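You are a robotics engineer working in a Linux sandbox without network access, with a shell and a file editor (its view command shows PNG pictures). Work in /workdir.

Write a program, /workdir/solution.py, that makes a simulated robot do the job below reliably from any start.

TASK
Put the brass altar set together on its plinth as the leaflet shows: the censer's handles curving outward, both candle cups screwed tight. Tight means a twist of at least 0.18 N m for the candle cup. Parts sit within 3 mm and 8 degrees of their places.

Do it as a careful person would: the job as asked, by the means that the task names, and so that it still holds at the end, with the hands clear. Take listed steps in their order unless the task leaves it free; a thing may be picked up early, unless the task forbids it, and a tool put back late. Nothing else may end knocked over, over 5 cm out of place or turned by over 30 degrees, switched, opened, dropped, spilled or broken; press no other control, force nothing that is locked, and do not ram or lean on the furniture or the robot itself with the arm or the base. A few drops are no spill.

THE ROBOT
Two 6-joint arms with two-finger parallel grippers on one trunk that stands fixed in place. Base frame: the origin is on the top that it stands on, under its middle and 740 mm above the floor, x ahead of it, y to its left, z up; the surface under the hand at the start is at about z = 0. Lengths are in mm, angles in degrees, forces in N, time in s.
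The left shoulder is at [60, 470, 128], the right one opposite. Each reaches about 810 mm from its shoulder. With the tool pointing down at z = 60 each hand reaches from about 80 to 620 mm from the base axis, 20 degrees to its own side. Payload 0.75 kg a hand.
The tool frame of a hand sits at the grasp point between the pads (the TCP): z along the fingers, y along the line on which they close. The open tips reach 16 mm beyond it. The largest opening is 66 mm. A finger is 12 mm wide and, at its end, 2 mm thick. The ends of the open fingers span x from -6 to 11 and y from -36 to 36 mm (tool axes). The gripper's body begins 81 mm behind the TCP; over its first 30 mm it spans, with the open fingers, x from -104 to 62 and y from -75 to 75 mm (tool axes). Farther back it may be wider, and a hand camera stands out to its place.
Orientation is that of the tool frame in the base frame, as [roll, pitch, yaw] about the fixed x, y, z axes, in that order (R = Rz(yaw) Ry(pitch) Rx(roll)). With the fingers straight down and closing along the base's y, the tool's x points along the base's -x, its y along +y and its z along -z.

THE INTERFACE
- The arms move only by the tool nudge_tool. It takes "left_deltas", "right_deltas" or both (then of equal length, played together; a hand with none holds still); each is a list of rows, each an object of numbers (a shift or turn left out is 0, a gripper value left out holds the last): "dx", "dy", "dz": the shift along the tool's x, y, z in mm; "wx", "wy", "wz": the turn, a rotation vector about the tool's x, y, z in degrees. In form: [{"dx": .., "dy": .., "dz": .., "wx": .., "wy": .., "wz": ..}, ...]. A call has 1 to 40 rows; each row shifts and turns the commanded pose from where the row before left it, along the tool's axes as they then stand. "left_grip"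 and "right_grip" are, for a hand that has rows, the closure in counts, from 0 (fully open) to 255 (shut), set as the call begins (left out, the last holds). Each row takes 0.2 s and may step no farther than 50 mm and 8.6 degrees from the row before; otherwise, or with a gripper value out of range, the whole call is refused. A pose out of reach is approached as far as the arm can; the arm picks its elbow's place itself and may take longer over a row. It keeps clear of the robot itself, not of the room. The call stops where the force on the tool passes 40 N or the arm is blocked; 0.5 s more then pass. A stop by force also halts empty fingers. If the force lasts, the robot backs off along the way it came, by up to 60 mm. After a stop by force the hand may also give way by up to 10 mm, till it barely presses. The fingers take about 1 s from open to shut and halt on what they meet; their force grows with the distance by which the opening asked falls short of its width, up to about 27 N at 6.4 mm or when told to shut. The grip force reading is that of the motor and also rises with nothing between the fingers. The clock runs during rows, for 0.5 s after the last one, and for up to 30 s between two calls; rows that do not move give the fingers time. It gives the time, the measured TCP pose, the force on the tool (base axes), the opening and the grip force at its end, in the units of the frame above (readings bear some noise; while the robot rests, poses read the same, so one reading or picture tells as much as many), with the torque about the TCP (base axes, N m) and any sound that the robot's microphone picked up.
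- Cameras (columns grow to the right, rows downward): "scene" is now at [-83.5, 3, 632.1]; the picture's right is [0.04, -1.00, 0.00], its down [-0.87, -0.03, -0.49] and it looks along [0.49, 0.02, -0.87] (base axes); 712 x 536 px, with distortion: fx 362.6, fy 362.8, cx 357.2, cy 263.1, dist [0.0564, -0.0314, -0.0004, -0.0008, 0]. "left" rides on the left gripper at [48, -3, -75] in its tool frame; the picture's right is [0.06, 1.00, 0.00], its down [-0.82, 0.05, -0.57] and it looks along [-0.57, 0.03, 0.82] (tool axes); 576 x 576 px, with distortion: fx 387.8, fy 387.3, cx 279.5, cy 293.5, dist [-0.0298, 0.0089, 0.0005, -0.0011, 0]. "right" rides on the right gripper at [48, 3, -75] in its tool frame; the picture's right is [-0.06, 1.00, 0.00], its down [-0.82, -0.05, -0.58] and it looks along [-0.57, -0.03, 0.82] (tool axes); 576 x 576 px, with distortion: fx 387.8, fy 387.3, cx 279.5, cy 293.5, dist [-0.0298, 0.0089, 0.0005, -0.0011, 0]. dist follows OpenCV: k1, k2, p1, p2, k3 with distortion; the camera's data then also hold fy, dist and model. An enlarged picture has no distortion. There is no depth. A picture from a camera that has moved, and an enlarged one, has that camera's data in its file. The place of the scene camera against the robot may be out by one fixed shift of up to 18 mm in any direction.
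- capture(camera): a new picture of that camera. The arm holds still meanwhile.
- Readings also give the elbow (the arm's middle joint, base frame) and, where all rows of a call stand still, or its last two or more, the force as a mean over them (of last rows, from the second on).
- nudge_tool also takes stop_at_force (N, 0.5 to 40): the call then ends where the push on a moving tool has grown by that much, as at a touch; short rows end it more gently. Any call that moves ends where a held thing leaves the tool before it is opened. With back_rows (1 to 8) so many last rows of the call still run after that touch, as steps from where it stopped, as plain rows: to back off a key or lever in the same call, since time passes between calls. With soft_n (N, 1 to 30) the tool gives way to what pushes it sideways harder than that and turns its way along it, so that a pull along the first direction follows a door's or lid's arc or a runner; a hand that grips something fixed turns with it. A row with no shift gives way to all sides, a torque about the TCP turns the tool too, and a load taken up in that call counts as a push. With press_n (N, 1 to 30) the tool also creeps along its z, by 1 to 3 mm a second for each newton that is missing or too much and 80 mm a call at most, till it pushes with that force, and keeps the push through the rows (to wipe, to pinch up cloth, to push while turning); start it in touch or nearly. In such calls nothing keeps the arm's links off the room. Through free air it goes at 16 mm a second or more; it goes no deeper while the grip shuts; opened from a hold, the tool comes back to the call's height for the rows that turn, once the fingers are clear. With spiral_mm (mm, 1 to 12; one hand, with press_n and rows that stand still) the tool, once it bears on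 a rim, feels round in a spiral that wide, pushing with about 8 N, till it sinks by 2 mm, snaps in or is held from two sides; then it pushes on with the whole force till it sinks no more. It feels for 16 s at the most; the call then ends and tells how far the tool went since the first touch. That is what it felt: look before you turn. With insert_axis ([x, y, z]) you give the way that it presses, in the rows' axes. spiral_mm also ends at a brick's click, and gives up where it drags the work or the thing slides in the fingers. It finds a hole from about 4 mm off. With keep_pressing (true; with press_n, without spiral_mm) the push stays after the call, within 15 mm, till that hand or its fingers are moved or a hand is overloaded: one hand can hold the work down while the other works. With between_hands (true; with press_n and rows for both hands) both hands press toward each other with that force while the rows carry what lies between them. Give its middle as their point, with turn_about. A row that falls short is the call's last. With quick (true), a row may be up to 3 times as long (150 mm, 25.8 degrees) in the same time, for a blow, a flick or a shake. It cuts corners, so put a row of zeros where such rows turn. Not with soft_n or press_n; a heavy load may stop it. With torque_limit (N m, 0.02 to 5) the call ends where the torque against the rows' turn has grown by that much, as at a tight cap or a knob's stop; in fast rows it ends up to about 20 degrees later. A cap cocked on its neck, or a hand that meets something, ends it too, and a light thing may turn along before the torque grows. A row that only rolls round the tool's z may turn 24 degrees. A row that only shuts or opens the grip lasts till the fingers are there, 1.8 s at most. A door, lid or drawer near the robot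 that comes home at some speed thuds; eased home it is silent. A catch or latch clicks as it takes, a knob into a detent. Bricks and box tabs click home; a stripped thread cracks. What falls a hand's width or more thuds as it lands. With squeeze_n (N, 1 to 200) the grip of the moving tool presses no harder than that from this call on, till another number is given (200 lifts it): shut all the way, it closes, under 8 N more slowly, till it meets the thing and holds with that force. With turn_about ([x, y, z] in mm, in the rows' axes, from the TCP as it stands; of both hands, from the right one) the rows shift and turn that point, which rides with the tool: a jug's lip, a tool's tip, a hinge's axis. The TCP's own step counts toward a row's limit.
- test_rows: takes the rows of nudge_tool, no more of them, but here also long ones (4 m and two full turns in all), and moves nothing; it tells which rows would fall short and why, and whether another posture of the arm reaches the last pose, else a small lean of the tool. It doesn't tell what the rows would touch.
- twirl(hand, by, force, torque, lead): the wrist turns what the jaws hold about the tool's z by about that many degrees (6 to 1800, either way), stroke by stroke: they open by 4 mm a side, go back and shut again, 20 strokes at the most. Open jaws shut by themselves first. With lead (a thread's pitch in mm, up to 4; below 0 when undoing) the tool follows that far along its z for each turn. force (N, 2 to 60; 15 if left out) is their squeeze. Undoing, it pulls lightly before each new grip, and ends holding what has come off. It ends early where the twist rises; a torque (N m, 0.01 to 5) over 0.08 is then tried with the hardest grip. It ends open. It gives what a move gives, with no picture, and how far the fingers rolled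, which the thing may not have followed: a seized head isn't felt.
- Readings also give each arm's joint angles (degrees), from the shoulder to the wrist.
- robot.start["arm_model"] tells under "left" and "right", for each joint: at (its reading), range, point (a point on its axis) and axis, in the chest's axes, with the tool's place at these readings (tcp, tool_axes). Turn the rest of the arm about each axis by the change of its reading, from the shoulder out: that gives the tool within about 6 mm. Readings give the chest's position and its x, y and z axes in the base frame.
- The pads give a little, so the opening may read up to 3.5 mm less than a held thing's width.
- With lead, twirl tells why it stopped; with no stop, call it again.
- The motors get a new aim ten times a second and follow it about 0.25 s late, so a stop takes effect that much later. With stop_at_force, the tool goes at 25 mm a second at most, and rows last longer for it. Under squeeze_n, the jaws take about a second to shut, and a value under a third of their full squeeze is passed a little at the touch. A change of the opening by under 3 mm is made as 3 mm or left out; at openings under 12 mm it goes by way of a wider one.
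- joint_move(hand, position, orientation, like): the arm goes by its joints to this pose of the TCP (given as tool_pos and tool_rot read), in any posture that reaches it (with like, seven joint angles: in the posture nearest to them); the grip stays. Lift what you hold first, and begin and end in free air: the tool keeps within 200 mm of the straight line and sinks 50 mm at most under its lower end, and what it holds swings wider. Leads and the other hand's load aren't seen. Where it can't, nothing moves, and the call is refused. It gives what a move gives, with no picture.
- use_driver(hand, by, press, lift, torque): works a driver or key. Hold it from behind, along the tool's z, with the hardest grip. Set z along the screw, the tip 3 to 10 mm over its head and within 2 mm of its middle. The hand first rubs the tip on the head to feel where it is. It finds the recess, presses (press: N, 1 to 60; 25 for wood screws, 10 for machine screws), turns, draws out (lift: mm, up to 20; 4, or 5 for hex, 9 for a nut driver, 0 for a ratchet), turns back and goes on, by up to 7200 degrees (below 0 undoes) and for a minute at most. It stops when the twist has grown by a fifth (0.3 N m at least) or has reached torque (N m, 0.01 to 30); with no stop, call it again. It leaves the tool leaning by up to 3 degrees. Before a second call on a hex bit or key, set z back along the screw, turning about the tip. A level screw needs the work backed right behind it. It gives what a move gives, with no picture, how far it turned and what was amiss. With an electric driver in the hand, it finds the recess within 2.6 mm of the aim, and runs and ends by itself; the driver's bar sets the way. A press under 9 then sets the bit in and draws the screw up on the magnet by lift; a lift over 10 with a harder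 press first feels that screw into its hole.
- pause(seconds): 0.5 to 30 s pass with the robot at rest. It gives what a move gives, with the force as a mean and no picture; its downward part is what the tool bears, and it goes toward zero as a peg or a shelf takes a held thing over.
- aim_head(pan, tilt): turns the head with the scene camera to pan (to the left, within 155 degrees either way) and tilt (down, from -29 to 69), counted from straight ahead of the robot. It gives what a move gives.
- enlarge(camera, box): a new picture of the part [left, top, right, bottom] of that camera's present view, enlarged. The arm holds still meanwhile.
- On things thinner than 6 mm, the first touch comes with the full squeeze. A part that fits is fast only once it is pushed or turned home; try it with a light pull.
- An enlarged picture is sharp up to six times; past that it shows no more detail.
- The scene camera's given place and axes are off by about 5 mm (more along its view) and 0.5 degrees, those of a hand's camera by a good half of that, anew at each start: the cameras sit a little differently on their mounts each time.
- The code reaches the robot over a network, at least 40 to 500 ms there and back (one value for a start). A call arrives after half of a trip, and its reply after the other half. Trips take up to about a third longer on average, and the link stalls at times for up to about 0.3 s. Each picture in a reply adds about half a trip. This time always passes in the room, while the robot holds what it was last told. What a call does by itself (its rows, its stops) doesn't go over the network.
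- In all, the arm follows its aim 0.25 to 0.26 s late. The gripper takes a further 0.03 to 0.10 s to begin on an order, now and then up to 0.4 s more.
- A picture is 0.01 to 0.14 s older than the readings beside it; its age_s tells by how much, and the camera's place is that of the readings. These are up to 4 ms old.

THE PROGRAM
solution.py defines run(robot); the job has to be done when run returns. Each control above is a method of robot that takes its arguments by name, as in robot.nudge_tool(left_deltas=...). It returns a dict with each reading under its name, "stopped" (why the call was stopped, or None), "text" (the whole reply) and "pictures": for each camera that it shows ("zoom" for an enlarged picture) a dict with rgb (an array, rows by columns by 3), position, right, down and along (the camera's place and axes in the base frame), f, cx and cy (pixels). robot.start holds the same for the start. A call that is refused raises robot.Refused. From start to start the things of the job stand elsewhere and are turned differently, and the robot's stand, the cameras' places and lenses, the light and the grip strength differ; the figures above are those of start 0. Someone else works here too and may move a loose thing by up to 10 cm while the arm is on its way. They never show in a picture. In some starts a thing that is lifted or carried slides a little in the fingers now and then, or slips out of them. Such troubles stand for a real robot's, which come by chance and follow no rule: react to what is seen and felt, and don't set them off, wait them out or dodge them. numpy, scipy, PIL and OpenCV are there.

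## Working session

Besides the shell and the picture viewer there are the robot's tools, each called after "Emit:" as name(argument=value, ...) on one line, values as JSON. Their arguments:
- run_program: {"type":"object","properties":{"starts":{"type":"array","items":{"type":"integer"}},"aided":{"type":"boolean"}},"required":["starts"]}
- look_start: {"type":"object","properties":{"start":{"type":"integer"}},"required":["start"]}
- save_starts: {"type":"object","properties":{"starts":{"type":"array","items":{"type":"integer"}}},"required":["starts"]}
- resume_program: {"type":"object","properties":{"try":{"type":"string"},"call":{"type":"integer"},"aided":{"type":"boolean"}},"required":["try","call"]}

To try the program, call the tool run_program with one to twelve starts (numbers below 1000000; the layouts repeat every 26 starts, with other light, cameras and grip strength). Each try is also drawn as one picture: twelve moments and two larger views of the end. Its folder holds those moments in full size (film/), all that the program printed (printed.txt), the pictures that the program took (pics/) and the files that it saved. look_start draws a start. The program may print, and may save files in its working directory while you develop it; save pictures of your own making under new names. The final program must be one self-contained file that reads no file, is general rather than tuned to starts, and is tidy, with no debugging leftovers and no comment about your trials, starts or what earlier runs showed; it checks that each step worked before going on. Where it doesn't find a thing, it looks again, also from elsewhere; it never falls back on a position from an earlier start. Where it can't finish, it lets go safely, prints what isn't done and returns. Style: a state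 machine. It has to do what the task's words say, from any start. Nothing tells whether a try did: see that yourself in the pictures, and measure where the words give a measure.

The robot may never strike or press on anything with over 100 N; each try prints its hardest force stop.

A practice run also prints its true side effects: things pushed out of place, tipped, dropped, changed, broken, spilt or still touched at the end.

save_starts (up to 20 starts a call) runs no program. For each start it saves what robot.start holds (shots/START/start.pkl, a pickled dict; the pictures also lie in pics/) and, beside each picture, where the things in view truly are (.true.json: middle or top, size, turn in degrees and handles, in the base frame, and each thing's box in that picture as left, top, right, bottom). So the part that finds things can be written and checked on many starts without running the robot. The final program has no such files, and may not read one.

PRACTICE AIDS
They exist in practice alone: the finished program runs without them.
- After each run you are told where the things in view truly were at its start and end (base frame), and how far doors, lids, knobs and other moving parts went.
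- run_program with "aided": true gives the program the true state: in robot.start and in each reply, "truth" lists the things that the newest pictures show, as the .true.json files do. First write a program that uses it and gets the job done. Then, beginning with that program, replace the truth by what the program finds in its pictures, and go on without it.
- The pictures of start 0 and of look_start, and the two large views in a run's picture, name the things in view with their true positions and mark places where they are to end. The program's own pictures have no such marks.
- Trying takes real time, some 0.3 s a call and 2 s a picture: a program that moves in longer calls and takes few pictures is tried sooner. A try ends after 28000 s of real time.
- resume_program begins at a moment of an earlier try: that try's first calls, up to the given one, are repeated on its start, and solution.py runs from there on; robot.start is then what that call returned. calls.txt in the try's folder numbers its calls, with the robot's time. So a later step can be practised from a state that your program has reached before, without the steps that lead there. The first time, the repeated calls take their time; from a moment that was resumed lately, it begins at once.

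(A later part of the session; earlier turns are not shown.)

```bash
cd /workdir; cat src/f_planner.py
```

```text
from e_world import *


# ---------------------------------------------------------------- room to move

# The robot itself keeps a hand this far from its arm's base.
SHY_OF_BASE = 23.0
HAND_CORNERS = HAND.vertices
FINGER_CORNERS = np.vstack([mesh.vertices for mesh in (FINGER_ENDS[0], FINGER_ROOTS[0])])


def height_of_hand(poses, opening):
    """How high the fingers and the gripper's body are above the table at tool poses."""
    up, fingers = poses[..., 2, :], FINGER_CORNERS + (0, opening / 2, 0)
    return [(up[..., :3] @ corners.T).min(-1) + up[..., 3]
            for corners in (np.vstack([fingers, fingers * (1, -1, 1)]), HAND_CORNERS)]


def home_of(arm):
    """Where an idle hand waits: out of the way, with its camera on the middle of the table."""
    y = arm.shoulder[1, 3]
    return shift(300, y, 280) @ spin("z", -78 * np.sign(y)) @ spin("y", 168)


class Room:
    """Tells how much room an arm has among everything else."""

    def __init__(self, world, arm, ignoring=(), adding=()):
        self.arm = arm
        ignoring = [arm.load, *arm.bodies[1:], *ignoring]
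        points = np.vstack([apply(body.world, body.mesh.cloud) for body in (*world.bodies, *adding) if body not in ignoring])
        self.points = points[points[:, 2] > 1.5]
        self.tree = KDTree(self.points, balanced_tree=False)
        self.base = apply(arm.shoulder, ARM_BASE.sparse)

    def near(self, T, middle, radius):
        found = self.tree.query_ball_point(apply(T, middle), radius, return_sorted=False)
        return apply(inverse(T), self.points[found])

    def at(self, T, closed, opened):
        """The room, up to 30 mm, of the fingers between two openings and of the rest of the arm."""
        fingers, hand = height_of_hand(T, opened)
        fingers = min(fingers, finger_distances(self.near(T, (0, 0, -30), 100), closed, opened).min(initial=30))
        hand = min(hand, hand_distances(self.near(T, (-20, 0, -125), 135)).min(initial=30))
        hand = min(hand, hand_distances(apply(inverse(T), self.base)).min() - SHY_OF_BASE)
        forearm = apply(self.arm.linkage.poses(self.arm.solve(T))[1], np.linspace((0, 0, 0), (0, 0, FOREARM + 20), 9))
        return fingers, min(hand, self.tree.query(forearm, distance_upper_bound=90)[0].min() - 50)

    def in_transit(self, T):
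        """The least room of the fingers as they are, the arm and what it holds."""
        fingers, hand = self.at(T, self.arm.opening, self.arm.opening)
        room, load = min(fingers, hand - 5), self.arm.load
        if load:
            points = apply(T @ load.T, load.mesh.sparse)
            room = min(room, points[:, 2].min(), self.tree.query(points, distance_upper_bound=32)[0].min() - 2)
        return room

    def penalty(self, poses, width):
        """The cost of how near the hand comes to things at the poses, as it opens or closes on the width."""
        fingers, hand = np.min([self.at(T, width, opening_for(width)) for T in poses], axis=0)
        if fingers < 0.8 or hand < 0:
            return np.inf
        return max(0, 1.5 - fingers / 4) ** 2 + max(0, 2 - hand / 12) ** 2 + (hand < 7) * (27 - hand)

    def way_out(self, T):
        """Where the hand is to lift what it has taken: straight up, unless that is tight and a slant leaves more room."""
        def spare(direction):
            return min(self.in_transit(pose(p=direction * far) @ T) - far / 6 for far in range(12, 61, 12))

        if spare(UP) > 0:
            return shift(z=25) @ T
        slants = [(spin("z", yaw) @ spin("y", lean))[:3, 2] for lean in (25, 50, 72) for yaw in range(0, 360, 45)]
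        slants = [direction for direction in slants if self.arm.can_glide(T, pose(p=direction * 45) @ T)]
        return pose(p=max([UP] + slants, key=lambda direction: spare(direction) + 3 * direction[2]) * 45) @ T

    def raised(self, T, height):
        """Readings for the pose lifted to a height, drawn in or pushed out as far as the arm needs."""
        T = shift(z=max(height - T[2, 3], 0)) @ T
        outward = unit((T[:3, 3] - self.arm.shoulder[:3, 3]) * (1, 1, 0))
        options = self.arm.solve(pose(p=np.outer([0, -20, 20, -40, 40, -70, -110], outward)) @ T)
        return options[np.argmin(np.maximum(strain(options), 1.5))]

    def way(self, start, goal, margin):
        """The readings at the corners of the lowest clear way between two tool poses, or None."""
        ends = self.arm.solve(np.array([start, goal]))
        rooms = [self.in_transit(T) - 1.5 for T in (start, goal)]
        low, high = sorted((start[2, 3], goal[2, 3]))
        for height in [low, *(high + rise for rise in (0, 30, 60, 100, 150, 210))]:
            corners = [ends[0], *(self.raised(T, height) for T in (start, goal) if T[2, 3] < height - 1), ends[1]]
            if np.isinf(strain(np.array(corners[1:-1] or [JOINT_LIMITS.mean(0)]))).any():
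                continue
            poses = self.arm.linkage.poses(self.arm.sweep(corners, 12, ease=False))[2]
            tapers = [room + margin * gap(poses, T)[0] / 90 for room, T in zip(rooms, (start, goal))]
            needed = np.minimum(margin, np.minimum(*tapers))
            order = np.argsort(np.arange(len(poses)) % 5, kind="stable")
            if all(self.in_transit(poses[k]) >= needed[k] for k in order):
                return corners
        return None


# ---------------------------------------------------------------- choosing grasps

TAKE, SEAT, SET_DOWN, OFFER, RECEIVE = "take", "seat", "set down", "offer", "receive"
HOVER = 12.0
# A hand that leans farther than this hides the seat from the other cameras.
CLEAR_VIEW = 40.0
# A handle is light enough to be turned into line by pads that close on it askew.
SKEWS = [pose(p=PINCH - 2 * UP) @ from_twist((0, 0, 0, 13 * x, 0, 13 * z)) @ pose(p=-PINCH)
         for x, z in itertools.product((-1, 0, 1), repeat=2) if x or z]
Move = namedtuple("Move", "action arm subject part_pose tool_pose width")
Stroke = namedtuple("Stroke", "arm grasp first middle last")


def standoff(mesh, grasp):
    """How far the open hand stays back from a grasp so as to be clear of the part and see it."""
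    return float(np.clip(FINGERTIP + 14 - apply(inverse(grasp), mesh.vertices)[:, 2].min(), 45, 95))


def free_spots(world, part, count=10):
    """Places on the table, between the arms, that leave room for a part and a hand."""
    bodies = [body for body in world.things + [CAMERA_POLE] if body is not part]
    tree = KDTree(np.vstack([apply(body.world, body.mesh.cloud)[:, :2] for body in bodies]))
    grid = np.mgrid[100:480:15, -330:331:15].reshape(2, -1).T.astype(float)
    room = tree.query(grid)[0] - np.linalg.norm(part.mesh.high[:2])
    merit = np.where(room > 28, np.minimum(room, 70) - np.abs(grid[:, 1]) / 8 - np.abs(grid[:, 0] - 230) / 10, -np.inf)
    spots = []
    while len(spots) < count and np.isfinite(merit.max()):
        spots.append(grid[merit.argmax()])
        merit[np.linalg.norm(grid - spots[-1], axis=1) < 90] = -np.inf
    return np.reshape(spots, (-1, 2))


def way_to_let_go(world, arm):
    """A move that sets the held part down as it hangs, or None."""
    room, part, moves = Room(world, arm), arm.load, []
    for spot, yaw in itertools.product(free_spots(world, part), range(0, 360, 30)):
        T = spin("z", yaw) @ arm.pose
        fingers, hand = height_of_hand(T, opening_for(arm.opening))
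        lowest = min(apply(T @ part.T, part.mesh.vertices)[:, 2].min(), fingers - 2, hand - 9)
        T = shift(*spot - apply(T @ part.T, part.mesh.middle)[:2], -lowest) @ T
        cost = strain(arm.solve(np.array([T, shift(z=25) @ T]))).max() + room.penalty([T], arm.opening)
        moves.append((cost, Move(SET_DOWN, arm, None, T @ part.T, T, arm.opening)))
    cost, move = min(moves, key=lambda pair: pair[0], default=(np.inf, None))
    return move if np.isfinite(cost) else None


def best_stroke(world, cup):
    """The arm, the grasp and the range of clockwise turns that do best for screwing a cup on, or None."""
    point, width = CUP.pinches[0].point, CUP.pinches[0].width
    grasps = [pose(p=np.negative(point)) @ T for T in CUP.grasps.poses if T[2, 2] < -0.6 and T[1, 1] > 0]
    turns, best, best_merit = np.arange(720, 0, -10), None, 0
    for arm, other in itertools.permutations(world.arms):
        room = Room(world, arm, [cup] + other.bodies[1:])
        for grasp in grasps:
            tools = pose(p=apply(cup.world, point)) @ spin("z", turns[:36]) @ grasp
            rooms = (room.at(T, width, opening_for(width)) if cost < 1.3 else (0, 0)
                     for T, cost in zip(tools, strain(arm.solve(tools))))
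            free = [fingers > 6 and hand > 14 for fingers, hand in rooms] * 2
            for clear, run in itertools.groupby(zip(free, turns), key=lambda pair: pair[0]):
                run = [turn for _, turn in run][:25]
                merit, middle = clear * (run[0] - run[-1]) * grasp[2, 2] ** 2, run[len(run) // 2]
                entry = arm.solve(tools[(720 - middle) // 10 % 36] @ shift(z=-45))
                if merit > best_merit and run[0] - run[-1] >= 30 and np.isfinite(strain(entry)):
                    best, best_merit = Stroke(arm, grasp, run[0], middle, run[-1]), merit
    return best


class Route:
    """The cheapest chain of moves that brings one of some parts to one of some places, or else to a free spot.

    It is a shortest path in a graph whose nodes are holds and resting poses. An edge's cost is at first
    hopeful; the room that the hand has is only measured for the edges of the best chain so far."""

    GOAL, START = 0, 1

    def __init__(self, world, parts, places, shunned=(), foreseen=()):
        self.world, self.parts, self.kind, self.shunned, self.foreseen = world, parts, parts[0].kind, shunned, foreseen
        self.grasps, self.nodes, self.batches, self.rooms = self.kind.grasps, 2, [], {}
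        holder = next((arm for arm in world.arms if arm.load is parts[0]), None)
        if holder:
            held = inverse(parts[0].T)
            like = self.nearest_grasp(held)
            self.grasps = Grasps(*(np.r_[known, [new]] for known, new in zip(self.grasps, (
                self.turn @ held, self.grasps.widths[like], 0))))
        every = np.arange(len(self.grasps.poses))
        self.holds = {arm: self.new_nodes(len(every)) for arm in world.arms}
        if holder:
            self.holds[holder][-1] = self.START
        for arm, holds in self.holds.items():
            for part in [] if holder else parts:
                self.link(TAKE, arm, part, part.world @ self.kind.copies[:, None], every, self.START, holds)
            for name in places:
                self.link(SEAT, arm, name, world.seat(name) @ self.kind.copies[:, None], every, holds, self.GOAL)
        self.cost, self.moves = self.search()
        if self.cost > 4:
            self.link_regrasps(every, self.kind.steady, final=not places)
            if places:
                self.link_handovers(like if holder else None)
            if self.kind is HANDLE and not holder:
                self.link_skews(every)
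            self.cost, self.moves = self.search()
        if self.cost > 12 and self.kind.fallen:
            self.link_regrasps(every, self.kind.fallen, final=False)
            self.cost, self.moves = self.search()

    def nearest_grasp(self, held):
        """The listed grasp most like the one that the hand has; the part's symmetry may turn it."""
        distance, angle = gap(self.kind.copies[:, None] @ held, self.grasps.poses)
        turn, like = np.unravel_index(np.argmin(distance + angle), angle.shape)
        self.turn = self.kind.copies[turn]
        return like

    def new_nodes(self, count):
        self.nodes += count
        return np.arange(self.nodes - count, self.nodes)

    def link(self, action, arm, subject, part_poses, grasps, sources, targets, extra=0.0):
        """Adds an edge for each pose of the part and grasp that the arm can reach; tells which those are."""
        tools = part_poses @ self.grasps.poses[grasps]
        shape = tools.shape[:-2]
        chosen = tools[..., 2, 2] < (0.35 if action in (OFFER, RECEIVE) else -0.3)
        if action in (TAKE, RECEIVE):
            chosen &= grasps < len(self.kind.grasps.poses)
        tools, part_poses = tools[chosen], np.broadcast_to(part_poses, shape + (4, 4))[chosen]
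        grasps, sources, targets, extra = (np.broadcast_to(v, shape)[chosen] for v in (grasps, sources, targets, extra))
        rise = PLACES[subject].depth + HOVER if action == SEAT else 25
        costs = np.max([strain(arm.solve(T)) for T in (tools, tools @ shift(z=-50), shift(z=rise) @ tools)], axis=0)
        lean = angle_between(tools[:, :3, 2], -UP)
        costs = costs + 0.3 + extra + (lean / (120 if action in (OFFER, RECEIVE) else 45)) ** 2
        costs += (action in (TAKE, RECEIVE)) * self.grasps.costs[grasps]
        costs += (action == SEAT) * (np.maximum(lean - CLEAR_VIEW, 0) / 18) ** 2
        fingers, hand = height_of_hand(tools, opening_for(self.grasps.widths.max()))
        costs[(fingers < -5) | (hand < 7)] = np.inf
        for shunned in self.shunned:
            if shunned.action == action and shunned.arm is arm:
                distance, angle = gap(tools, shunned.tool_pose)
                costs += 2.0 * ((distance < 25) & (angle < 25))
        kept = np.isfinite(costs)
        self.batches.append(dict(action=action, arm=arm, subject=subject, part_poses=part_poses[kept],
                                 grasps=grasps[kept], sources=sources[kept], targets=targets[kept],
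                                 costs=costs[kept], judged=set()))
        chosen[chosen] = kept
        return chosen

    def link_skews(self, every):
        """Edges that take a part a little askew; their pose of the part is the one that it gets in the hand."""
        poses = self.grasps.poses
        for (arm, holds), part, skew in itertools.product(self.holds.items(), self.parts, SKEWS):
            tools = part.world @ poses @ skew
            lift = np.clip(1.3 - height_of_hand(tools, opening_for(self.grasps.widths.max()))[0], 0, 2)
            self.link(TAKE, arm, part, shift(z=lift) @ tools @ inverse(poses), every, self.START, holds, 1.5 + lift / 2)

    def link_regrasps(self, every, rests, final):
        """Edges that set the part down on the table and, unless that is final, take it again."""
        rests = np.array([spin("z", yaw) @ rest for rest in rests
                          for yaw in range(0, 360 // len(self.kind.copies) if abs(rest[2, 2]) > 0.99 else 360, 30)])
        spots = free_spots(self.world, self.parts[0])
        poses = (shift(spots[:, :1], spots[:, 1:]) @ rests).reshape(-1, 1, 1, 4, 4) @ self.kind.copies[:, None]
        level = np.abs((poses @ self.grasps.poses)[..., 2, 1]) < 0.26
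        station, turn, grasps = np.nonzero(level)
        nodes, poses = self.new_nodes(len(poses))[station], poses[station, turn, 0]
        for arm, holds in self.holds.items():
            self.link(SET_DOWN, arm, None, poses, grasps, holds[grasps], self.GOAL if final else nodes, 2.0)
            self.link(TAKE, arm, None, poses, grasps, nodes, holds[grasps])

    def link_handovers(self, like):
        """Edges that pass the part from hand to hand."""
        if self.kind.handovers is None:
            return
        gives, takes, turns, costs = self.kind.handovers
        if like is not None:
            pairs = np.r_[np.arange(len(gives)), np.flatnonzero(gives == like)]
            gives = np.r_[gives, np.full(len(pairs) - len(gives), len(self.grasps.poses) - 1)]
            takes, turns, costs = takes[pairs], turns[pairs], costs[pairs]
        poses = np.array([pose(p=point) @ spin("z", yaw) @ spin("x", tilt) @ spin("y", nod)
                          for point in ((190, 0, 170), (200, 0, 240)) for yaw in range(0, 360, 30)
                          for tilt in (-60, -30, 0, 30, 60) for nod in (-45, 0, 45)])
        offers, pair_offer = np.unique(gives, return_inverse=True)
        for giver, taker in itertools.permutations(self.world.arms):
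            nodes = self.new_nodes(len(poses) * len(offers)).reshape(len(poses), -1)
            possible = self.link(OFFER, giver, None, poses[:, None], offers, self.holds[giver][offers], nodes, 2.5)
            station, pair = np.nonzero(possible[:, pair_offer])
            self.link(RECEIVE, taker, None, poses[station] @ turns[pair], takes[pair],
                      nodes[station, pair_offer[pair]], self.holds[taker][takes[pair]], costs[pair])

    def move(self, batch, k):
        T, grasp = batch["part_poses"][k], batch["grasps"][k]
        return Move(batch["action"], batch["arm"], batch["subject"], T, T @ self.grasps.poses[grasp],
                    self.grasps.widths[grasp])

    def penalty(self, move):
        """What the nearness of other things adds to a move's cost."""
        moved = move.subject if move.action == TAKE and move.subject else self.parts[0] if len(self.parts) == 1 else None
        if (move.arm, moved) not in self.rooms:
            others = [body for arm in self.world.arms if arm is not move.arm for body in arm.bodies[1:]]
            self.rooms[move.arm, moved] = Room(self.world, move.arm, [moved] + others, self.foreseen)
        poses = [move.tool_pose @ shift(z=-back) for back in (0, 20, 45)]
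        if move.action == SEAT:
            poses.append(shift(z=PLACES[move.subject].depth / 2 + HOVER) @ move.tool_pose)
        return self.rooms[move.arm, moved].penalty(poses, move.width)

    def search(self):
        """The cost and the moves of the best chain whose edges have all been judged."""
        if not self.batches:
            return np.inf, []
        sources, targets, costs = (np.concatenate([b[key] for b in self.batches]) for key in ("sources", "targets", "costs"))
        firsts = np.cumsum([0] + [len(batch["costs"]) for batch in self.batches])
        order = np.argsort(sources, kind="stable")
        nodes, starts = np.unique(sources[order], return_index=True)
        leaving = dict(zip(nodes, np.split(order, starts[1:])))
        for _ in range(1500 if len(order) else 0):
            to_go = np.full(self.nodes, np.inf)
            to_go[self.GOAL] = 0
            ranked_costs, ranked_targets = costs[order], targets[order]
            for _ in range(8):
                to_go[nodes] = np.minimum.reduceat(ranked_costs + to_go[ranked_targets], starts)
            if np.isinf(to_go[self.START]):
                break
            chain, node = [], self.START
            while node != self.GOAL:
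                edge = leaving[node][np.argmin(costs[leaving[node]] + to_go[targets[leaving[node]]])]
                number = np.searchsorted(firsts, edge, side="right") - 1
                chain.append((edge, self.batches[number], edge - firsts[number]))
                node = targets[edge]
            hopeful = [(edge, batch, k) for edge, batch, k in chain if k not in batch["judged"]]
            for edge, batch, k in hopeful:
                batch["judged"].add(k)
                costs[edge] = batch["costs"][k] = costs[edge] + self.penalty(self.move(batch, k))
            if sum(costs[edge] for edge, _, _ in chain) < to_go[self.START] + 0.15:
                return to_go[self.START], [self.move(batch, k) for _, batch, k in chain]
        return np.inf, []


def rescue(world):
    """The moves that bring to a free spot a part which the growing set would hem in, if there is one."""
    seats = {None: world.plinth.world}
    for name, place in PLACES.items():
        seats[name] = seats[place.bearer] @ place.seat
    for part in world.loose():
        if np.all(np.abs(apply(inverse(world.plinth.world), part.middle)) < PLINTH.mesh.high + 110):
            foreseen = [Body(place.kind.mesh, seats[name]) for name, place in PLACES.items()
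                        if PARTS.index(place.kind) <= PARTS.index(part.kind)]
            now, later = Route(world, [part], []), Route(world, [part], [], foreseen=foreseen)
            if later.cost > max(now.cost + 1.5, 6):
                return now.moves
    return []
```

```bash
cd /workdir; sed -n 1,260p src/g_machine.py
```

```text
from f_planner import *


# ---------------------------------------------------------------- the job

# The pads square a part up, but it can slide and swing between them.
HELD_SIGMA = np.array([2.5, 0.3, 2.5, 0.4, 4.0, 1.0])
SLIDES = np.array([1, 0, 1, 0, 1, 0])
# The twist, in N m, by which a tight cup resists more than one that still runs on its thread.
TIGHT = 0.185
PATIENCE = 30
HEAD_AHEAD = (8, 58)
HEAD_TURNS = [(45, 58), (-40, 58), (0, 69), (0, 42)]
TABLE_PATCHES = [(430, 200), (430, -120), (200, 180), (200, -150), (520, 20), (380, 430), (380, -400)]


class Assembly:
    """The state machine: each state is a method that returns the next one."""

    def __init__(self, robot):
        self.robot, self.world = robot, World(robot)
        self.arm = self.part = self.place = self.stroke = None
        self.moves, self.shunned, self.twists, self.tight = [], [], [], set()
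        self.stops = [(arm, *stop) for arm in self.world.arms for stop in ((430, 5, 0), (370, 10, 50), (330, 0, -50))]
        self.progress = self.tries = self.searches = self.attempts = self.fumbles = self.hard_strokes = 0
        self.just_surveyed = False

    def run(self):
        state = self.begin
        while state:
            state = self.step(state)

    def step(self, state):
        """Runs a state; whatever goes wrong in it leads to recovery, while patience lasts."""
        try:
            return state()
        except Exception as trouble:
            print(f"Trouble in '{state.__name__}': {trouble}")
            self.tries += 1
            return self.recover if self.tries < PATIENCE + 12 else self.report

    # ------------------------------------------------------------ moving

    def other(self, arm):
        return self.world.arms[arm is self.world.arms[0]]

    def travel(self, arm, goal):
        """Takes the hand to a pose, straight or by way of its home, with a wide berth if there is one."""
        room = Room(self.world, arm)
        for margin, stops in itertools.product((22, 7), ([arm.pose, goal], [arm.pose, home_of(arm), goal])):
            ways = [room.way(start, end, margin) for start, end in zip(stops, stops[1:])]
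            if None not in ways:
                pace = 30 if self.tries < 5 else 15
                legs = [arm.sweep(leg, pace) for corners in ways for leg in zip(corners, corners[1:])]
                arm.follow(np.vstack(legs), still=2)
                return arm.anchor()
        raise Trouble(f"no clear way for the {arm.side} arm")

    def park(self, *arms):
        """Takes hands home, and opens the empty ones so that their cameras see between the fingers."""
        for arm in sorted(arms, key=lambda arm: arm.load is not None):
            if gap(arm.pose, home_of(arm))[0] > 60:
                self.travel(arm, home_of(arm))
            if not arm.load and arm.opening < FULL_OPENING - 8:
                arm.grip(FULL_OPENING)

    def point_camera(self, arm, target, distance, lean=0, roll=0):
        """Takes the hand to where its camera sees a point a little above the fingers."""
        goals = []
        for more in (0, 10, 20, 35):
            T = spin("z", heading(target - arm.shoulder[:3, 3])) @ spin("y", 180 - lean - more) @ spin("z", roll)
            goals.append(pose(p=target - apply(T @ arm.camera.T, distance * unit((0, -0.15, 1)))) @ T)
        self.park(self.other(arm))
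        self.travel(arm, min(goals, key=lambda T: strain(arm.solve(T))))

    def survey_by_hand(self, target, distance):
        arm = self.world.arms[int(target[1] < 0)]
        self.point_camera(arm, target, distance, roll=(0, 50, -50)[self.tries % 3])
        self.world.survey(arm.camera.view())

    def lower(self, tool_at, depth):
        """Lowers the held part until it sticks or is pushed aside; tool_at gives the tool's pose for its height."""
        arm, stalls = self.arm, 0
        height = (arm.pose - tool_at(0))[2, 3]
        while stalls < 2 and height > 0.8:
            step = 10 if 12 < height < depth - 8 and not stalls else 4
            arm.glide(tool_at(max(height - step, -0.5 - stalls)), 2.5, free=False)
            last, height = height, (arm.pose - tool_at(0))[2, 3]
            aside = np.hypot(*((arm.pose - tool_at(height)) @ arm.load.T)[:2, 3])
            stalls = stalls + 1 if last - height < 0.5 or aside > 2.2 else 0

    # ------------------------------------------------------------ holding

    def shut_on(self, arm, width):
        arm.grip(0)
        if not (arm.pinching and -4.5 < arm.opening - width < 2):
            raise Trouble(f"the fingers have not closed on the {self.part.kind.name}")

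    def hold(self, arm, part_pose, tool_pose):
        """From now on the part moves with the hand, which was to take it at the given tool pose."""
        self.arm, arm.load, self.fumbles = arm, self.part, 0
        pinch, planned = arm.pose @ pose(p=PINCH), tool_pose @ pose(p=PINCH)
        miss = from_twist(to_twist(inverse(pinch) @ planned) * SLIDES)
        self.world.attach(self.part, arm.tool, pinch @ miss @ inverse(planned) @ part_pose, HELD_SIGMA, pinch)

    def lift(self):
        """Frees the held part from the seat that it is in, or from whatever it lies among."""
        arm, engaged = self.arm, self.world.engaged(self.part)
        goal = shift(z=max(25, engaged + 10)) @ arm.pose if engaged else Room(self.world, arm).way_out(arm.pose)
        arm.glide(goal, 6, free=not engaged)

    def allow_slide(self, scale):
        self.world.belief.loosen(self.part, HELD_SIGMA * np.maximum(SLIDES, 0.5) * scale, self.arm.pose @ pose(p=PINCH))

    def find_in_hand(self):
        """Finds the held part in the hand's picture, also where it has slid or swung between the pads."""
        part, held, view = self.part, self.part.T, self.arm.camera.view()
        for scale, angle in [(1, 0)] + [(2.5, angle) for angle in (0, 20, -20, 45, -45, 70, -70)] * self.arm.pinching:
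            part.T = pose(p=PINCH) @ spin("y", angle) @ pose(p=-PINCH) @ held
            self.world.belief.reset(part, HELD_SIGMA * scale, self.arm.pose @ pose(p=PINCH))
            if part in self.world.look([view], [part]):
                return
        part.T = held
        raise Trouble(f"the {part.kind.name} is not seen in the hand")

    def tool_for(self, wanted):
        """The tool pose that gives the held part a pose."""
        return nearest_copy(self.part.kind, wanted, self.part.world) @ inverse(self.part.T)

    def tool_over(self, height):
        """The tool pose that holds the part at a height over its seat, a little aside if the middle keeps failing."""
        aside = 0.55 * np.sqrt(max(self.attempts - 1, 0)) * np.exp(2.4j * self.attempts)
        return self.tool_for(self.world.seat(self.place) @ shift(aside.real, aside.imag, height))

    def tool_on_cup(self, turn, press=0.0):
        return pose(p=apply(self.part.world, CUP.pinches[0].point) - UP * press) @ spin("z", turn) @ self.stroke.grasp

    def swing_round(self, start, end):
        """Turns the open hand about the cup."""
        turns = np.linspace(start, end, 2 + int(abs(end - start) / 7))
        self.arm.follow(self.arm.solve(np.array([self.tool_on_cup(turn) for turn in turns])))

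    def turn_cup(self):
        """Turns the gripped cup step by step while feeling the twist: how far it got, and whether the cup resisted.

        The hand leans lightly on the cup, which keeps the foot in its frame. The stroke also ends where the twist
        is very high or has been high for long, before the pads can slide off."""
        arm, stroke = self.arm, self.stroke
        turn, gripped, felt = stroke.first, arm.opening, []
        press = (self.tool_on_cup(turn) - arm.pose)[2, 3] + 2
        while turn > stroke.last and arm.opening > gripped - 1:
            turn -= 3 if len(felt) < 3 or np.mean(felt[-3:]) > TIGHT / 4 else 9
            arm.follow(arm.solve(self.tool_on_cup(turn, press)[None]))
            self.twists.append(arm.twist)
            felt.append(arm.twist - np.clip(np.median(self.twists), 0.03, 0.09))
            means = np.convolve([0, 0] + felt, np.ones(3) / 3)[2:-2]
            if felt[-1] > 1.4 * TIGHT or means[-1] >= TIGHT or len(felt) > 8 and means[-8:].min() > 0.6 * TIGHT:
                return turn, True
        return turn, False

    def look_at_seat(self, with_bearer=False):
        """Looks from three sides at the part near its place, and tells how far it is from its seat."""
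        world, part = self.world, self.part
        point = part.world[:3, 3] + UP * min(part.mesh.middle[2], 20) / 2
        radius = max(part.mesh.radius + 15, 60)
        cameras = (world.eye, self.other(self.arm).camera)
        seen = world.look_at_set([self.arm.camera.view()] + [camera.closeup(point, radius) for camera in cameras], [part])
        if part not in seen:
            raise Trouble(f"the {part.kind.name} is not where it should be")
        bearer = world.bearer(self.place)
        if with_bearer and not any(bearer in thing.chain() for thing in seen):
            if bearer.parent and self.tries > 6:
                world.forget(bearer)
            raise Trouble(f"the seat of the {self.place} is not where it should be")
        return world.offset(self.place, part)

    def undone(self):
        """The places that are empty, and those whose cups are not tight."""
        seated = self.world.seated
        return [name for name, place in PLACES.items()
                if name not in seated or place.kind is CUP and seated[name] not in self.tight]

    # ------------------------------------------------------------ states: getting to know the table

    def begin(self):
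        for arm in self.world.arms:
            arm.follow(arm.sweep([arm.joints, *arm.line(arm.pose, home_of(arm), 100)], 30), still=2)
            self.world.locate_camera(arm)
        return self.survey

    def survey(self):
        """Brings what is known of the table up to date, with both arms out of the way."""
        world = self.world
        self.park(*world.arms)
        self.robot.aim_head(pan=HEAD_AHEAD[0], tilt=HEAD_AHEAD[1])
        view = world.overview()
        if world.plinth:
            world.follow_plinth(view)
        world.drop_vanished(view)
        world.survey(view)
        self.just_surveyed = True
        return self.calibrate if self.stops and world.plinth else self.choose

    def calibrate(self):
        """Looks at the table from several postures, which shows the errors of the arms and the cameras."""
        world = self.world
        arm, *stop = self.stops.pop(0)
        self.point_camera(arm, world.plinth.middle + (0, np.sign(arm.shoulder[1, 3]) * 60, 0), *stop)
        world.look([arm.camera.view()], [world.plinth] + world.all_of(BLOCK) + world.loose())
        if self.stops:
            return self.calibrate
        for leaflet in world.all_of(LEAFLET):
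            world.forget(leaflet)
        return self.survey

    def search(self):
        """Looks for what is missing from one more place: first with the head, then with the hands."""
        world = self.world
        for part in [part for part in world.loose() if part.quality < 0.8 and not self.searches]:
            world.forget(part)
        turn = self.searches % (len(HEAD_TURNS) + len(TABLE_PATCHES))
        self.searches += 1
        if turn < len(HEAD_TURNS):
            self.park(*world.arms)
            self.robot.aim_head(pan=HEAD_TURNS[turn][0], tilt=HEAD_TURNS[turn][1])
        else:
            self.survey_by_hand(np.r_[TABLE_PATCHES[turn - len(HEAD_TURNS)], 0], 400)
        world.survey(world.overview())
        return self.survey

    def examine(self):
        """Takes a fresh look, from near by, at a part for which there seems to be no way."""
        parts = self.world.loose(PLACES[self.undone()[0]].kind)
        part = parts[self.tries // 2 % len(parts)]
        self.world.forget(part)
        self.survey_by_hand(part.middle, 260)
        return self.survey

    def choose(self):
        """Plans the next step of the leaflet."""
        world, undone = self.world, self.undone()
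        if len(PLACES) - len(undone) > self.progress:
            self.progress, self.tries, self.searches, self.shunned = len(PLACES) - len(undone), 0, 0, []
        self.tries += 1
        if any(arm.load for arm in world.arms):
            return self.decide
        if not undone:
            return self.inspect
        if self.tries > PATIENCE:
            return self.finish
        kind = PLACES[undone[0]].kind
        self.place = next((name for name in undone if name in world.seated), None)
        if self.place and kind is CUP:
            return self.reach_for_cup
        if not world.plinth or not world.loose(kind):
            return self.search
        self.moves = rescue(world) if not self.progress and self.tries < PATIENCE / 2 else []
        if self.moves:
            return self.reach
        in_the_way = [part for part in world.loose(kind) if overlap(part, world.plinth)]
```

```bash
cd /workdir; sed -n 260,510p src/g_machine.py; cat src/b_shapes.py
```

```text
        in_the_way = [part for part in world.loose(kind) if overlap(part, world.plinth)]
        for parts in filter(None, (in_the_way, world.loose(kind))):
            self.moves = Route(world, parts, world.open_places(kind), self.shunned).moves
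            if self.moves:
                return self.reach
        return self.search if self.tries % 2 and len(world.all_of(kind)) < kind.count else self.examine

    # ------------------------------------------------------------ states: taking a part

    def reach(self):
        """Brings the open hand before the part, and makes sure that all is still as planned."""
        world, move = self.world, self.moves[0]
        self.arm, self.part = arm, part = move.arm, move.subject
        to_part, doubt = inverse(part.world), world.belief.doubt(part, arm.camera)
        self.park(self.other(arm))
        self.travel(arm, arm.backed(move.tool_pose, standoff(part.mesh, to_part @ move.tool_pose) + 40 * (doubt > 4)))
        arm.grip(opening_for(move.width))
        just_surveyed, self.just_surveyed = self.just_surveyed, False
        if not just_surveyed and world.drop_vanished(world.overview()):
            return self.survey
        views = [arm.camera.view(), world.eye.closeup(part.middle, part.mesh.radius + 30)]
        fussy = self.tries < PATIENCE / 2
        if world.look_closely(views, part) < (0.35 if fussy else 0.05):
            world.forget(part)
            world.survey(arm.camera.view())
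            return self.survey
        correction = part.world @ to_part
        self.moves[0] = move._replace(part_pose=correction @ move.part_pose, tool_pose=correction @ move.tool_pose)
        distance, angle = gap(self.moves[0].tool_pose, move.tool_pose)
        as_planned = distance < 4 and angle < 6 and doubt <= 4 if fussy else angle < 20
        return self.grasp if as_planned else self.choose

    def grasp(self):
        arm, part, move = self.arm, self.part, self.moves[0]
        arm.glide(arm.backed(move.tool_pose, standoff(part.mesh, inverse(part.world) @ move.tool_pose) - FINGERTIP), 6)
        if arm.creep(move.tool_pose):
            arm.settle(move.tool_pose, tolerance=0.8, tries=3)
        if gap(arm.pose, move.tool_pose)[0] > 8:
            raise Trouble(f"the hand does not get to the {part.kind.name}")
        self.shut_on(arm, move.width)
        self.hold(arm, move.part_pose, move.tool_pose)
        self.lift()
        self.find_in_hand()
        return self.decide

    def decide(self):
        """Plans on from the way in which the part is really held; a hold that keeps giving trouble is given up."""
        world, part = self.world, self.part
        due = self.tries < PATIENCE and self.fumbles < 2 and part.kind is PLACES[self.undone()[0]].kind
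        places = world.open_places(part.kind) if due else []
        self.moves = Route(world, [part], places, self.shunned).moves or [way_to_let_go(world, self.arm)]
        if self.moves[0] is None:
            self.moves = []
            raise Trouble(f"there is no way to go on with the {part.kind.name}")
        return {SEAT: self.carry, SET_DOWN: self.set_down, OFFER: self.hand_over}[self.moves[0].action]

    def set_down(self):
        world, arm, part, move = self.world, self.arm, self.part, self.moves[0]
        self.park(self.other(arm))
        self.travel(arm, shift(z=25) @ move.tool_pose)
        with suppress(Trouble):
            self.find_in_hand()
        rest = nearest_copy(part.kind, move.part_pose, part.world)
        goal = self.tool_for(rest)
        fingers, hand = height_of_hand(goal, opening_for(move.width))
        self.lower(lambda height: shift(z=height + max(0, 1 - fingers, 6 - hand)) @ goal, 8)
        arm.grip(opening_for(move.width))
        arm.load = None
        world.attach(part, None, rest, np.add(ON_THE_TABLE, UNWATCHED_SIGMA), pose(p=part.middle))
        arm.glide(arm.backed(arm.pose, standoff(part.mesh, inverse(rest) @ arm.pose)), 6)
        if part in world.look([arm.camera.view()], [part]):
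            return self.choose
        world.forget(part)
        return self.survey

    def hand_over(self):
        world, part, (offer, receive) = self.world, self.part, self.moves[:2]
        giver, taker = offer.arm, receive.arm
        grasp = inverse(offer.tool_pose @ part.T) @ receive.tool_pose
        self.park(taker)
        self.travel(giver, offer.tool_pose)
        self.find_in_hand()
        taker.grip(opening_for(receive.width))
        self.travel(taker, taker.backed(part.world @ grasp, 50))
        self.allow_slide(0.2)
        if part not in world.look([taker.camera.view(), giver.camera.view()], [part]):
            raise Trouble(f"the {part.kind.name} is not where it is offered")
        taker.glide(part.world @ grasp, 5)
        taker.settle(part.world @ grasp, tolerance=0.7, tries=4)
        self.shut_on(taker, receive.width)
        giver.load = None
        self.hold(taker, part.world, part.world @ grasp)
        giver.grip(opening_for(offer.width))
        giver.glide(giver.backed(giver.pose, 50), 6)
        self.park(giver)
        self.find_in_hand()
        return self.decide

    # ------------------------------------------------------------ states: seating a part

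    def carry(self):
        move = self.moves[0]
        self.place, self.attempts = move.subject, 0
        self.park(self.other(self.arm))
        self.travel(self.arm, shift(z=PLACES[self.place].depth + HOVER) @ move.tool_pose)
        self.allow_slide(1)
        return self.align

    def align(self):
        """Brings the part just over its seat, until one more look no longer changes what is known."""
        depth = PLACES[self.place].depth
        for _ in range(5):
            self.allow_slide(0.2)
            before = self.world.offset(self.place, self.part)
            after = self.look_at_seat(with_bearer=True)
            distance, angle = gap(self.tool_over(0), self.moves[0].tool_pose)
            if distance > 12 or angle > 12:
                return self.choose
            near = after[2] < depth + 9 and np.abs(after - before).max() < 1.5
            self.arm.settle(self.tool_over(depth + (3.5 if near else 6)), self.part.T[:3, 3], 0.4 if near else 1.0)
            if near:
                return self.insert
        raise Trouble(f"the {self.part.kind.name} does not keep still")

    def insert(self):
        depth = PLACES[self.place].depth
        self.lower(self.tool_over, depth)
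        self.allow_slide(0.4)
        height = self.look_at_seat()[2]
        self.attempts += 1
        if height < min(depth - 3.5, 2.5) or height < depth - 4 and self.attempts > 2:
            return self.release
        if self.attempts > 12:
            raise Trouble(f"the {self.part.kind.name} does not go in")
        if height < depth - 4:
            self.arm.glide(self.tool_over(height + 1.5), free=False)
            return self.insert
        self.arm.glide(shift(z=max(depth + 5 - height, 3)) @ self.arm.pose, free=False)
        return self.align

    def release(self):
        """Lets go, draws back and checks that the part has stayed in its seat."""
        world, arm, part, name = self.world, self.arm, self.part, self.place
        arm.grip(opening_for(self.moves[0].width))
        arm.load, self.moves = None, []
        world.take_in(name, part)
        arm.glide(arm.backed(arm.pose, standoff(part.mesh, inverse(part.world) @ arm.pose)), 6)
        with suppress(Trouble):
            self.look_at_seat()
            if world.sits(name, part):
                return self.choose
        world.forget(part)
        return self.survey

    # ------------------------------------------------------------ states: screwing a cup tight

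    def reach_for_cup(self):
        self.part, self.moves, self.twists = self.world.seated[self.place], [], []
        self.attempts = self.hard_strokes = 0
        self.stroke = best_stroke(self.world, self.part)
        if self.stroke is None:
            raise Trouble("neither hand can turn the cup")
        self.arm = arm = self.stroke.arm
        self.park(self.other(arm))
        self.travel(arm, arm.backed(self.tool_on_cup(self.stroke.middle), 45))
        arm.grip(opening_for(CUP.pinches[0].width))
        self.look_at_seat()
        arm.glide(self.tool_on_cup(self.stroke.middle), 5)
        self.swing_round(self.stroke.middle, self.stroke.first)
        return self.screw

    def screw(self):
        """One stroke. The cup has to resist twice running, each time in a fresh grip."""
        arm, stroke, width = self.arm, self.stroke, CUP.pinches[0].width
        arm.anchor()
        self.world.belief.loosen(self.part, RELEASED_SIGMA * 0.3)
        self.look_at_seat()
        arm.settle(self.tool_on_cup(stroke.first), tolerance=0.7, tries=3)
        self.shut_on(arm, width)
        turn, resisted = self.turn_cup()
        arm.grip(opening_for(width))
        self.hard_strokes = self.hard_strokes + 1 if resisted else self.hard_strokes * (stroke.first - turn < 25)
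        self.attempts += 1
        done = self.hard_strokes == 2
        self.swing_round(turn, stroke.middle if done else stroke.first)
        if not done and (len(self.twists) > 600 or self.attempts > 70):
            raise Trouble("the cup does not get tight")
        return self.leave_cup if done else self.screw

    def leave_cup(self):
        """A cup that resists and has sunk by the length of its thread is tight."""
        self.arm.glide(self.arm.backed(self.arm.pose, 45), 6)
        self.world.belief.loosen(self.part, RELEASED_SIGMA * 0.5)
        if self.look_at_seat()[2] > -THREAD * 0.65:
            raise Trouble("the cup resists before it is down")
        self.tight.add(self.part)
        return self.choose

    # ------------------------------------------------------------ states: trouble and the end

    def recover(self):
        """Frees the hands from whatever they were at, and finds out what they still hold."""
        world = self.world
        self.shunned += self.moves[:1]
        self.moves, self.fumbles = [], self.fumbles + 1
        for arm in world.arms:
            if arm.load and not arm.pinching:
                world.forget(arm.load)
                arm.load = None
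            if arm.pinching and not arm.load:
                arm.grip(opening_for(arm.opening))
            if not arm.load and Room(world, arm).in_transit(arm.pose) < 15:
                with suppress(Trouble):
                    arm.glide(arm.backed(arm.pose, 50), 6)
        if self.arm and self.arm.load:
            for action in (self.lift, self.find_in_hand):
                with suppress(Trouble):
                    action()
        elif self.part in world.loose():
            world.forget(self.part)
        return self.survey

    def inspect(self):
        """Checks the whole set once more with the hands clear of it; what has left its seat is done again."""
        world = self.world
        self.park(*world.arms)
        cameras = (world.eye, *(arm.camera for arm in world.arms))
        views = [camera.closeup(world.plinth.middle + UP * 70, 200) for camera in cameras]
        topmost = {name: part for name, part in world.seated.items() if part.kind in (LID, HANDLE, CUP)}
        seen = world.look_at_set(views, topmost.values())
        for part in [part for name, part in topmost.items() if part in seen and not world.sits(name, part)]:
            world.forget(part)
        world.drop_vanished(views[0])
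        return self.survey if self.undone() and self.tries < PATIENCE else self.report

    def finish(self):
        self.park(*self.world.arms)
        return self.report

    def report(self):
        print("Not done: " + ", ".join(self.undone()) if self.undone() else "The altar set is together.")
        return None


def run(robot):
    Assembly(robot).run()
from a_geometry import *


# ---------------------------------------------------------------- the gripper

FULL_OPENING = 66.0
FINGERTIP = 16.0
PINCH = np.array([2.5, 0.0, 10.0])
# Sections of a finger, with y counted from its pad, and the boxes of the hand, as (z, x, x, y, y).
FINGER_SECTIONS = np.array([(-72, -19, 19, 6, 26), (-52, -27, 28, 5.5, 26), (-32, -19.5, 17.3, 4.7, 23),
                            (-5, -9.7, 12, 2, 11), (FINGERTIP, -2.1, 7.9, 0, 1.5)])
HAND_BOXES = np.array([[(z, x0, x1, -y, y) for z in span] for span, x0, x1, y in [
    ((-105, -72), -20, 20, 75), ((-135, -80), -42, 32, 35), ((-95, -68), 36, 63, 16),
    ((-143, -91), -119, -40, 26), ((-200, -135), -36, 36, 36)]], float)
BOTH_FINGERS = FINGER_SECTIONS, FINGER_SECTIONS[:, [0, 1, 2, 4, 3]] * (1, 1, 1, -1, -1)
FINGER_ROOTS = [Mesh("black", stack(sections[:3]), spacing=5) for sections in BOTH_FINGERS]
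FINGER_ENDS = [Mesh("black", stack(sections[2:])) for sections in BOTH_FINGERS]
HAND = Mesh("black", *map(stack, HAND_BOXES), spacing=8)


def opening_for(width):
    return min(width + 14, FULL_OPENING)


def finger_distances(points, closed, opened):
    """How far points in tool axes lie from the room that the fingers sweep between two openings."""
    x, y, z = points[..., 0], np.abs(points[..., 1]), points[..., 2]
    x0, x1, y0, y1 = (np.interp(z, FINGER_SECTIONS[:, 0], column) for column in FINGER_SECTIONS.T[1:])
    return box_distances(np.maximum(x0 - x, x - x1), np.maximum(closed / 2 + y0 - y, y - opened / 2 - y1),
                         np.maximum(FINGER_SECTIONS[0, 0] - z, z - FINGERTIP))


def hand_distances(points):
    """How far points in tool axes lie from the gripper's body."""
    x, y, z = points[..., 0], np.abs(points[..., 1]), points[..., 2]
    return np.min([box_distances(np.maximum(x0 - x, x - x1), y - y1, np.maximum(z0 - z, z - z1))
                   for (z0, x0, x1, _, y1), (z1, *_) in HAND_BOXES], axis=0)


def box_distances(*beyond):
    """The signed distance from a box, given how far a point lies beyond its faces on each axis."""
    return np.sqrt(sum(np.maximum(d, 0) ** 2 for d in beyond)) + np.minimum(np.max(beyond, axis=0), 0)


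# ---------------------------------------------------------------- the things on the table

FRAME_PITCH = 135.0
LUG_PITCH = 59.25


def plinth_frame(x, length):
    return loft([(length + 11.3, 63.3, 24), (length + 11.3, 63.3, 30), (length + 4.2, 56.2, 30),
                 (length + 1.2, 53.2, 28.5), (length + 1.2, 53.2, 24.01)], x)


def socket(x, outer, bottom, top, inner, depth):
    return loft([(outer, outer, bottom), (outer, outer, top), (inner + 2.4, inner + 2.4, top),
                 (inner, inner, top - 1.2), (inner, inner, top - depth)], x)


# Where and along which line the fingers close, on what width, at what cost, and how far their tips pass the point.
Pinch = namedtuple("Pinch", "point closing width cost overlap", defaults=(0, 6))
Grasps = namedtuple("Grasps", "poses widths costs")
Handovers = namedtuple("Handovers", "gives takes turns costs")
X_AXIS, Y_AXIS = (1, 0, 0), (0, 1, 0)
UPRIGHT, UPSIDE_DOWN = np.eye(4), spin("y", 180)


class Kind:
    """A kind of thing: its shape, its symmetry, where it can be pinched and how it can lie."""

    def __init__(self, name, count, mesh, symmetry, pinches=(), steady=(UPRIGHT,), fallen=()):
        self.name, self.count, self.mesh, self.pinches = name, count, mesh, pinches
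        self.round = symmetry is None
        self.copies = spin("z", np.linspace(0, 360, symmetry or 24, endpoint=False))
        tumbled = [spin("y", tilt) @ spin("z", turn) for tilt in np.arange(1, 11) * 18 for turn in np.linspace(
            0, 360 / len(self.copies), 1 + int(15 * np.sin(np.radians(tilt)) / len(self.copies)), endpoint=False)]
        self.steady, self.fallen, self.tumbled = ([self.settled(T) for T in rests] for rests in (steady, fallen, tumbled))

    def settled(self, T):
        """The thing turned as in T and lying on the table with its middle over the origin."""
        x, y, _ = apply(T, self.mesh.middle)
        return shift(-x, -y, -apply(T, self.mesh.vertices)[:, 2].min()) @ T

    @cached_property
    def grasps(self):
        """The tool poses, in the part's frame, that the open hand can reach and at which only the pads touch it."""
        found = []
        for pinch, side, angle in itertools.product(self.pinches, (1, -1), range(0, 360, 10)):
            y = side * unit(pinch.closing)
            end_to_end = abs(y[2]) > 0.9
            if end_to_end and angle:
                continue
            z = rot(y * angle) @ unit(np.cross(y, np.cross(y, X_AXIS if end_to_end else UP)))
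            T = pose(np.array([np.cross(y, z), y, z]).T, pinch.point) @ shift(-PINCH[0], 0, pinch.overlap - FINGERTIP)
            points, opened = apply(inverse(T), self.mesh.cloud), opening_for(pinch.width)
            if (finger_distances(points, pinch.width, pinch.width).min() > -0.3 and hand_distances(points).min() > 10
                    and all(finger_distances(points + back * UP, opened, opened).min() > 2.5 for back in (10, 25, 45))):
                found.append((T, pinch.width, pinch.cost))
        return Grasps(*map(np.array, zip(*found)))

    @cached_property
    def handovers(self):
        """Pairs of grasps, the second from above, that two hands can have at once, with the part's turn between."""
        poses, widths, costs = self.grasps
        turns = spin("z", [90, 270]) if self.round else self.copies
        found = []
        gives, takes = np.flatnonzero(costs < 1), np.flatnonzero((costs < 1) & (poses[:, 2, 2] < -0.8))
        for give, take, turn in itertools.product(gives, takes, turns):
            T = inverse(poses[take]) @ inverse(turn) @ poses[give]
            if abs(T[1, 1]) < 0.1 and T[2, 2] < 0.2 and (give + take) % 2 == 0:
                fingers = np.vstack([mesh.cloud + (0, sign * y / 2, 0) for y in (widths[give], opening_for(widths[give]))
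                                     for mesh, sign in zip(FINGER_ENDS + FINGER_ROOTS, (1, -1, 1, -1))])
                fingers, hand = apply(T, fingers[::3]), apply(T, HAND.cloud[::3])
                room = finger_distances(np.vstack([fingers, hand]), widths[take], opening_for(widths[take])).min()
                if room > 5 and min(hand_distances(hand).min() - 15, hand_distances(fingers).min()) > 15:
                    found.append((give, take, turn, 5 / room))
        return Handovers(*map(np.array, zip(*found))) if found else None


PLINTH = Kind("plinth", 1, Mesh(
    "red wood", slab(370, 110, 24, 5), plinth_frame(-FRAME_PITCH, 52), plinth_frame(0, 72),
    plinth_frame(FRAME_PITCH, 52), spacing=4), 2)

BLOCK = Kind("handle block", 1, Mesh(
    "light wood", slab(110, 50, 10, 1), *(socket(x, 20.4, 10, 24, 9.9, 13) for x in (-28.2, 28.2))), 2)

LEAFLET = Kind("leaflet", 1, Mesh(
    "paper", stack([(0, -213, 213, -96, 96), (265, -213, 213, -76, -72)]), spacing=12), 1)

FOOT = Kind("candlestick foot", 2, Mesh(
    "brass", loft([(52, 52, 0), (52, 52, 16)]), lathe([(24, 16), (21.6, 21), (10.6, 26.8), (9, 33.5)], 32),
    lathe([(2.9, 33.5), (2.9, 107.5), (1.9, 109)], 16)),
    4, [Pinch((0, 0, 48), Y_AXIS, 6), Pinch((0, 0, 48), (1, 1, 0), 6, 0.1)],
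    [UPRIGHT], [spin("y", 90), spin("y", 104.6)])

STAND = Kind("censer stand", 1, Mesh(
    "brass", loft([(72, 52, 0), (72, 52, 15.7), (48.2, 36.3, 26), (48.2, 36.3, 38), (40.2, 28.2, 38), (37.2, 25.2, 36.5),
                   (37.2, 25.2, 26)])),
    2, [Pinch((0, 0, 33), Y_AXIS, 36), Pinch((0, 0, 33), X_AXIS, 48, 0.3), Pinch((0, 0, 8), Y_AXIS, 52, 0.9)],
    [UPRIGHT], [UPSIDE_DOWN, spin("x", 90), spin("x", 109), spin("y", 90), spin("y", 118)])

BOWL = Kind("censer bowl", 1, Mesh(
    "brass", loft([(36, 24, 0), (36, 24, 12), (48, 36, 12), (83, 51.6, 23.5), (94.3, 56.2, 36.3), (94.3, 56.2, 72),
                   (90.2, 52.1, 72), (90.2, 52.1, 36)]),
    *(socket(x, 16.1, 34.4, 54, 9.7, 16) for x in (-LUG_PITCH, LUG_PITCH)),
    *(loft([(5, 12, 34.4), (5, 12, 53.5)], x) for x in (-49.3, 49.3))),
    2, [Pinch((0, 0, 58), Y_AXIS, 56), Pinch((0, 0, 6), X_AXIS, 36, 0.5, 4), Pinch((0, 8, 5), X_AXIS, 36, 0.8, 4),
        Pinch((0, -8, 5), X_AXIS, 36, 0.8, 4)],
    [UPRIGHT], [UPSIDE_DOWN, spin("x", 59.6), spin("x", 79.8), spin("y", 35)])

LID = Kind("censer lid", 1, Mesh(
    "brass", loft([(88, 49, 0), (88, 49, 6), (96, 57.8, 6), (96, 57.8, 8.9), (59, 35.6, 23.2), (22, 20.4, 29.1)]),
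    lathe([(5.9, 29.1), (5.9, 35.2), (9.4, 39.1), (9.6, 48), (0.9, 60.4)])),
    2, [Pinch((0, 0, 44), rot(UP * a) @ Y_AXIS, 19) for a in (0, 45, 90, 135)] + [Pinch((0, 0, 2), Y_AXIS, 49, 0.5, 3)],
    [UPRIGHT], [spin("x", 116), spin("y", 132)])

HANDLE = Kind("censer handle", 2, Mesh(
    "brass", loft([(9, 9, 0), (9, 9, 16)]),
    bent_bar([((5.7, 16), (-5.7, 16)), ((5.9, 46), (-5.7, 49)), ((18.8, 60.1), (10.5, 67)),
              ((26.1, 60.5), (25.2, 67.9))], 11.6)),
    1, [Pinch((0, 0, 26), X_AXIS, 11.5, overlap=4), Pinch((4, 0, 53), Y_AXIS, 12), Pinch((0, 0, 38), X_AXIS, 11.5, 1, 4),
        Pinch((0, 0, 7), X_AXIS, 9, 1.5, 3), Pinch((7.8, 0, 56), (0.73, 0, -0.68), 10.8, 1.5, 2.5)],
    [spin("x", 90), spin("x", -90)], [spin("y", -90), spin("y", 70.4)])

STEM = Kind("candlestick stem", 2, Mesh(
    "brass", tube([(4.55, 0), (10.6, 0), (10.25, 4.2), (8, 8), (11.8, 18), (12.8, 28), (11.8, 38), (8, 48),
                   (10.25, 51.8), (10.6, 56), (4.55, 56), (3.5, 55), (3.5, 1)])),
    None, [Pinch((0, 0, 29), Y_AXIS, 25.3), Pinch((0, 0, 28), UP, 56, 1.5)],
    [UPRIGHT], [spin("y", 94)])

DISH = Kind("drip dish", 2, Mesh(
    "brass", tube([(4.5, 0), (16, 0), (29, 5.9), (29, 16), (26.4, 16), (26.4, 7.4), (3.5, 7.9), (3.5, 1)], 40)),
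    None, [Pinch((0, 0, 11), Y_AXIS, 58), Pinch((0, 0, 9), Y_AXIS, 58, 0.5, 4.5)],
    [UPRIGHT], [UPSIDE_DOWN])

CUP = Kind("candle cup", 2, Mesh(
    "brass", lathe([(3.2, 12), (3.2, 1.1), (4.3, 0), (8.8, 0), (8.8, 13), (13.15, 18), (13.15, 36),
                    (10.15, 36), (10.15, 20)])),
    None, [Pinch((0, 0, 26), Y_AXIS, 26.6), Pinch((0, 0, 18), UP, 36, 1.5)],
    [spin("y", 76), UPRIGHT], [UPSIDE_DOWN])

# A place takes one part of a kind. Its seat is given in the frame of the place that bears it
# (None for the plinth), and the part enters it from above over the given depth.
Place = namedtuple("Place", "kind bearer seat depth")
PLACES = {
    "first foot": Place(FOOT, None, shift(-FRAME_PITCH, 0, 24), 6),
    "second foot": Place(FOOT, None, shift(FRAME_PITCH, 0, 24), 6),
    "stand": Place(STAND, None, shift(z=24), 6),
    "bowl": Place(BOWL, "stand", shift(z=26), 12),
    "lid": Place(LID, "bowl", shift(z=66), 6),
    "first handle": Place(HANDLE, "bowl", shift(-LUG_PITCH, 0, 38) @ spin("z", 180), 16),
    "second handle": Place(HANDLE, "bowl", shift(LUG_PITCH, 0, 38), 16),
    "first stem": Place(STEM, "first foot", shift(z=33.5), 75.5),
    "second stem": Place(STEM, "second foot", shift(z=33.5), 75.5),
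    "first dish": Place(DISH, "first foot", shift(z=89.5), 19.5),
    "second dish": Place(DISH, "second foot", shift(z=89.5), 19.5),
    "first cup": Place(CUP, "first foot", shift(z=100.4), 8.6),
    "second cup": Place(CUP, "second foot", shift(z=100.4), 8.6),
}
# A cup's seat is where its thread begins; screwed tight, it sits this much lower.
THREAD = 2.9
PARTS = [FOOT, STAND, BOWL, LID, HANDLE, STEM, DISH, CUP]
```

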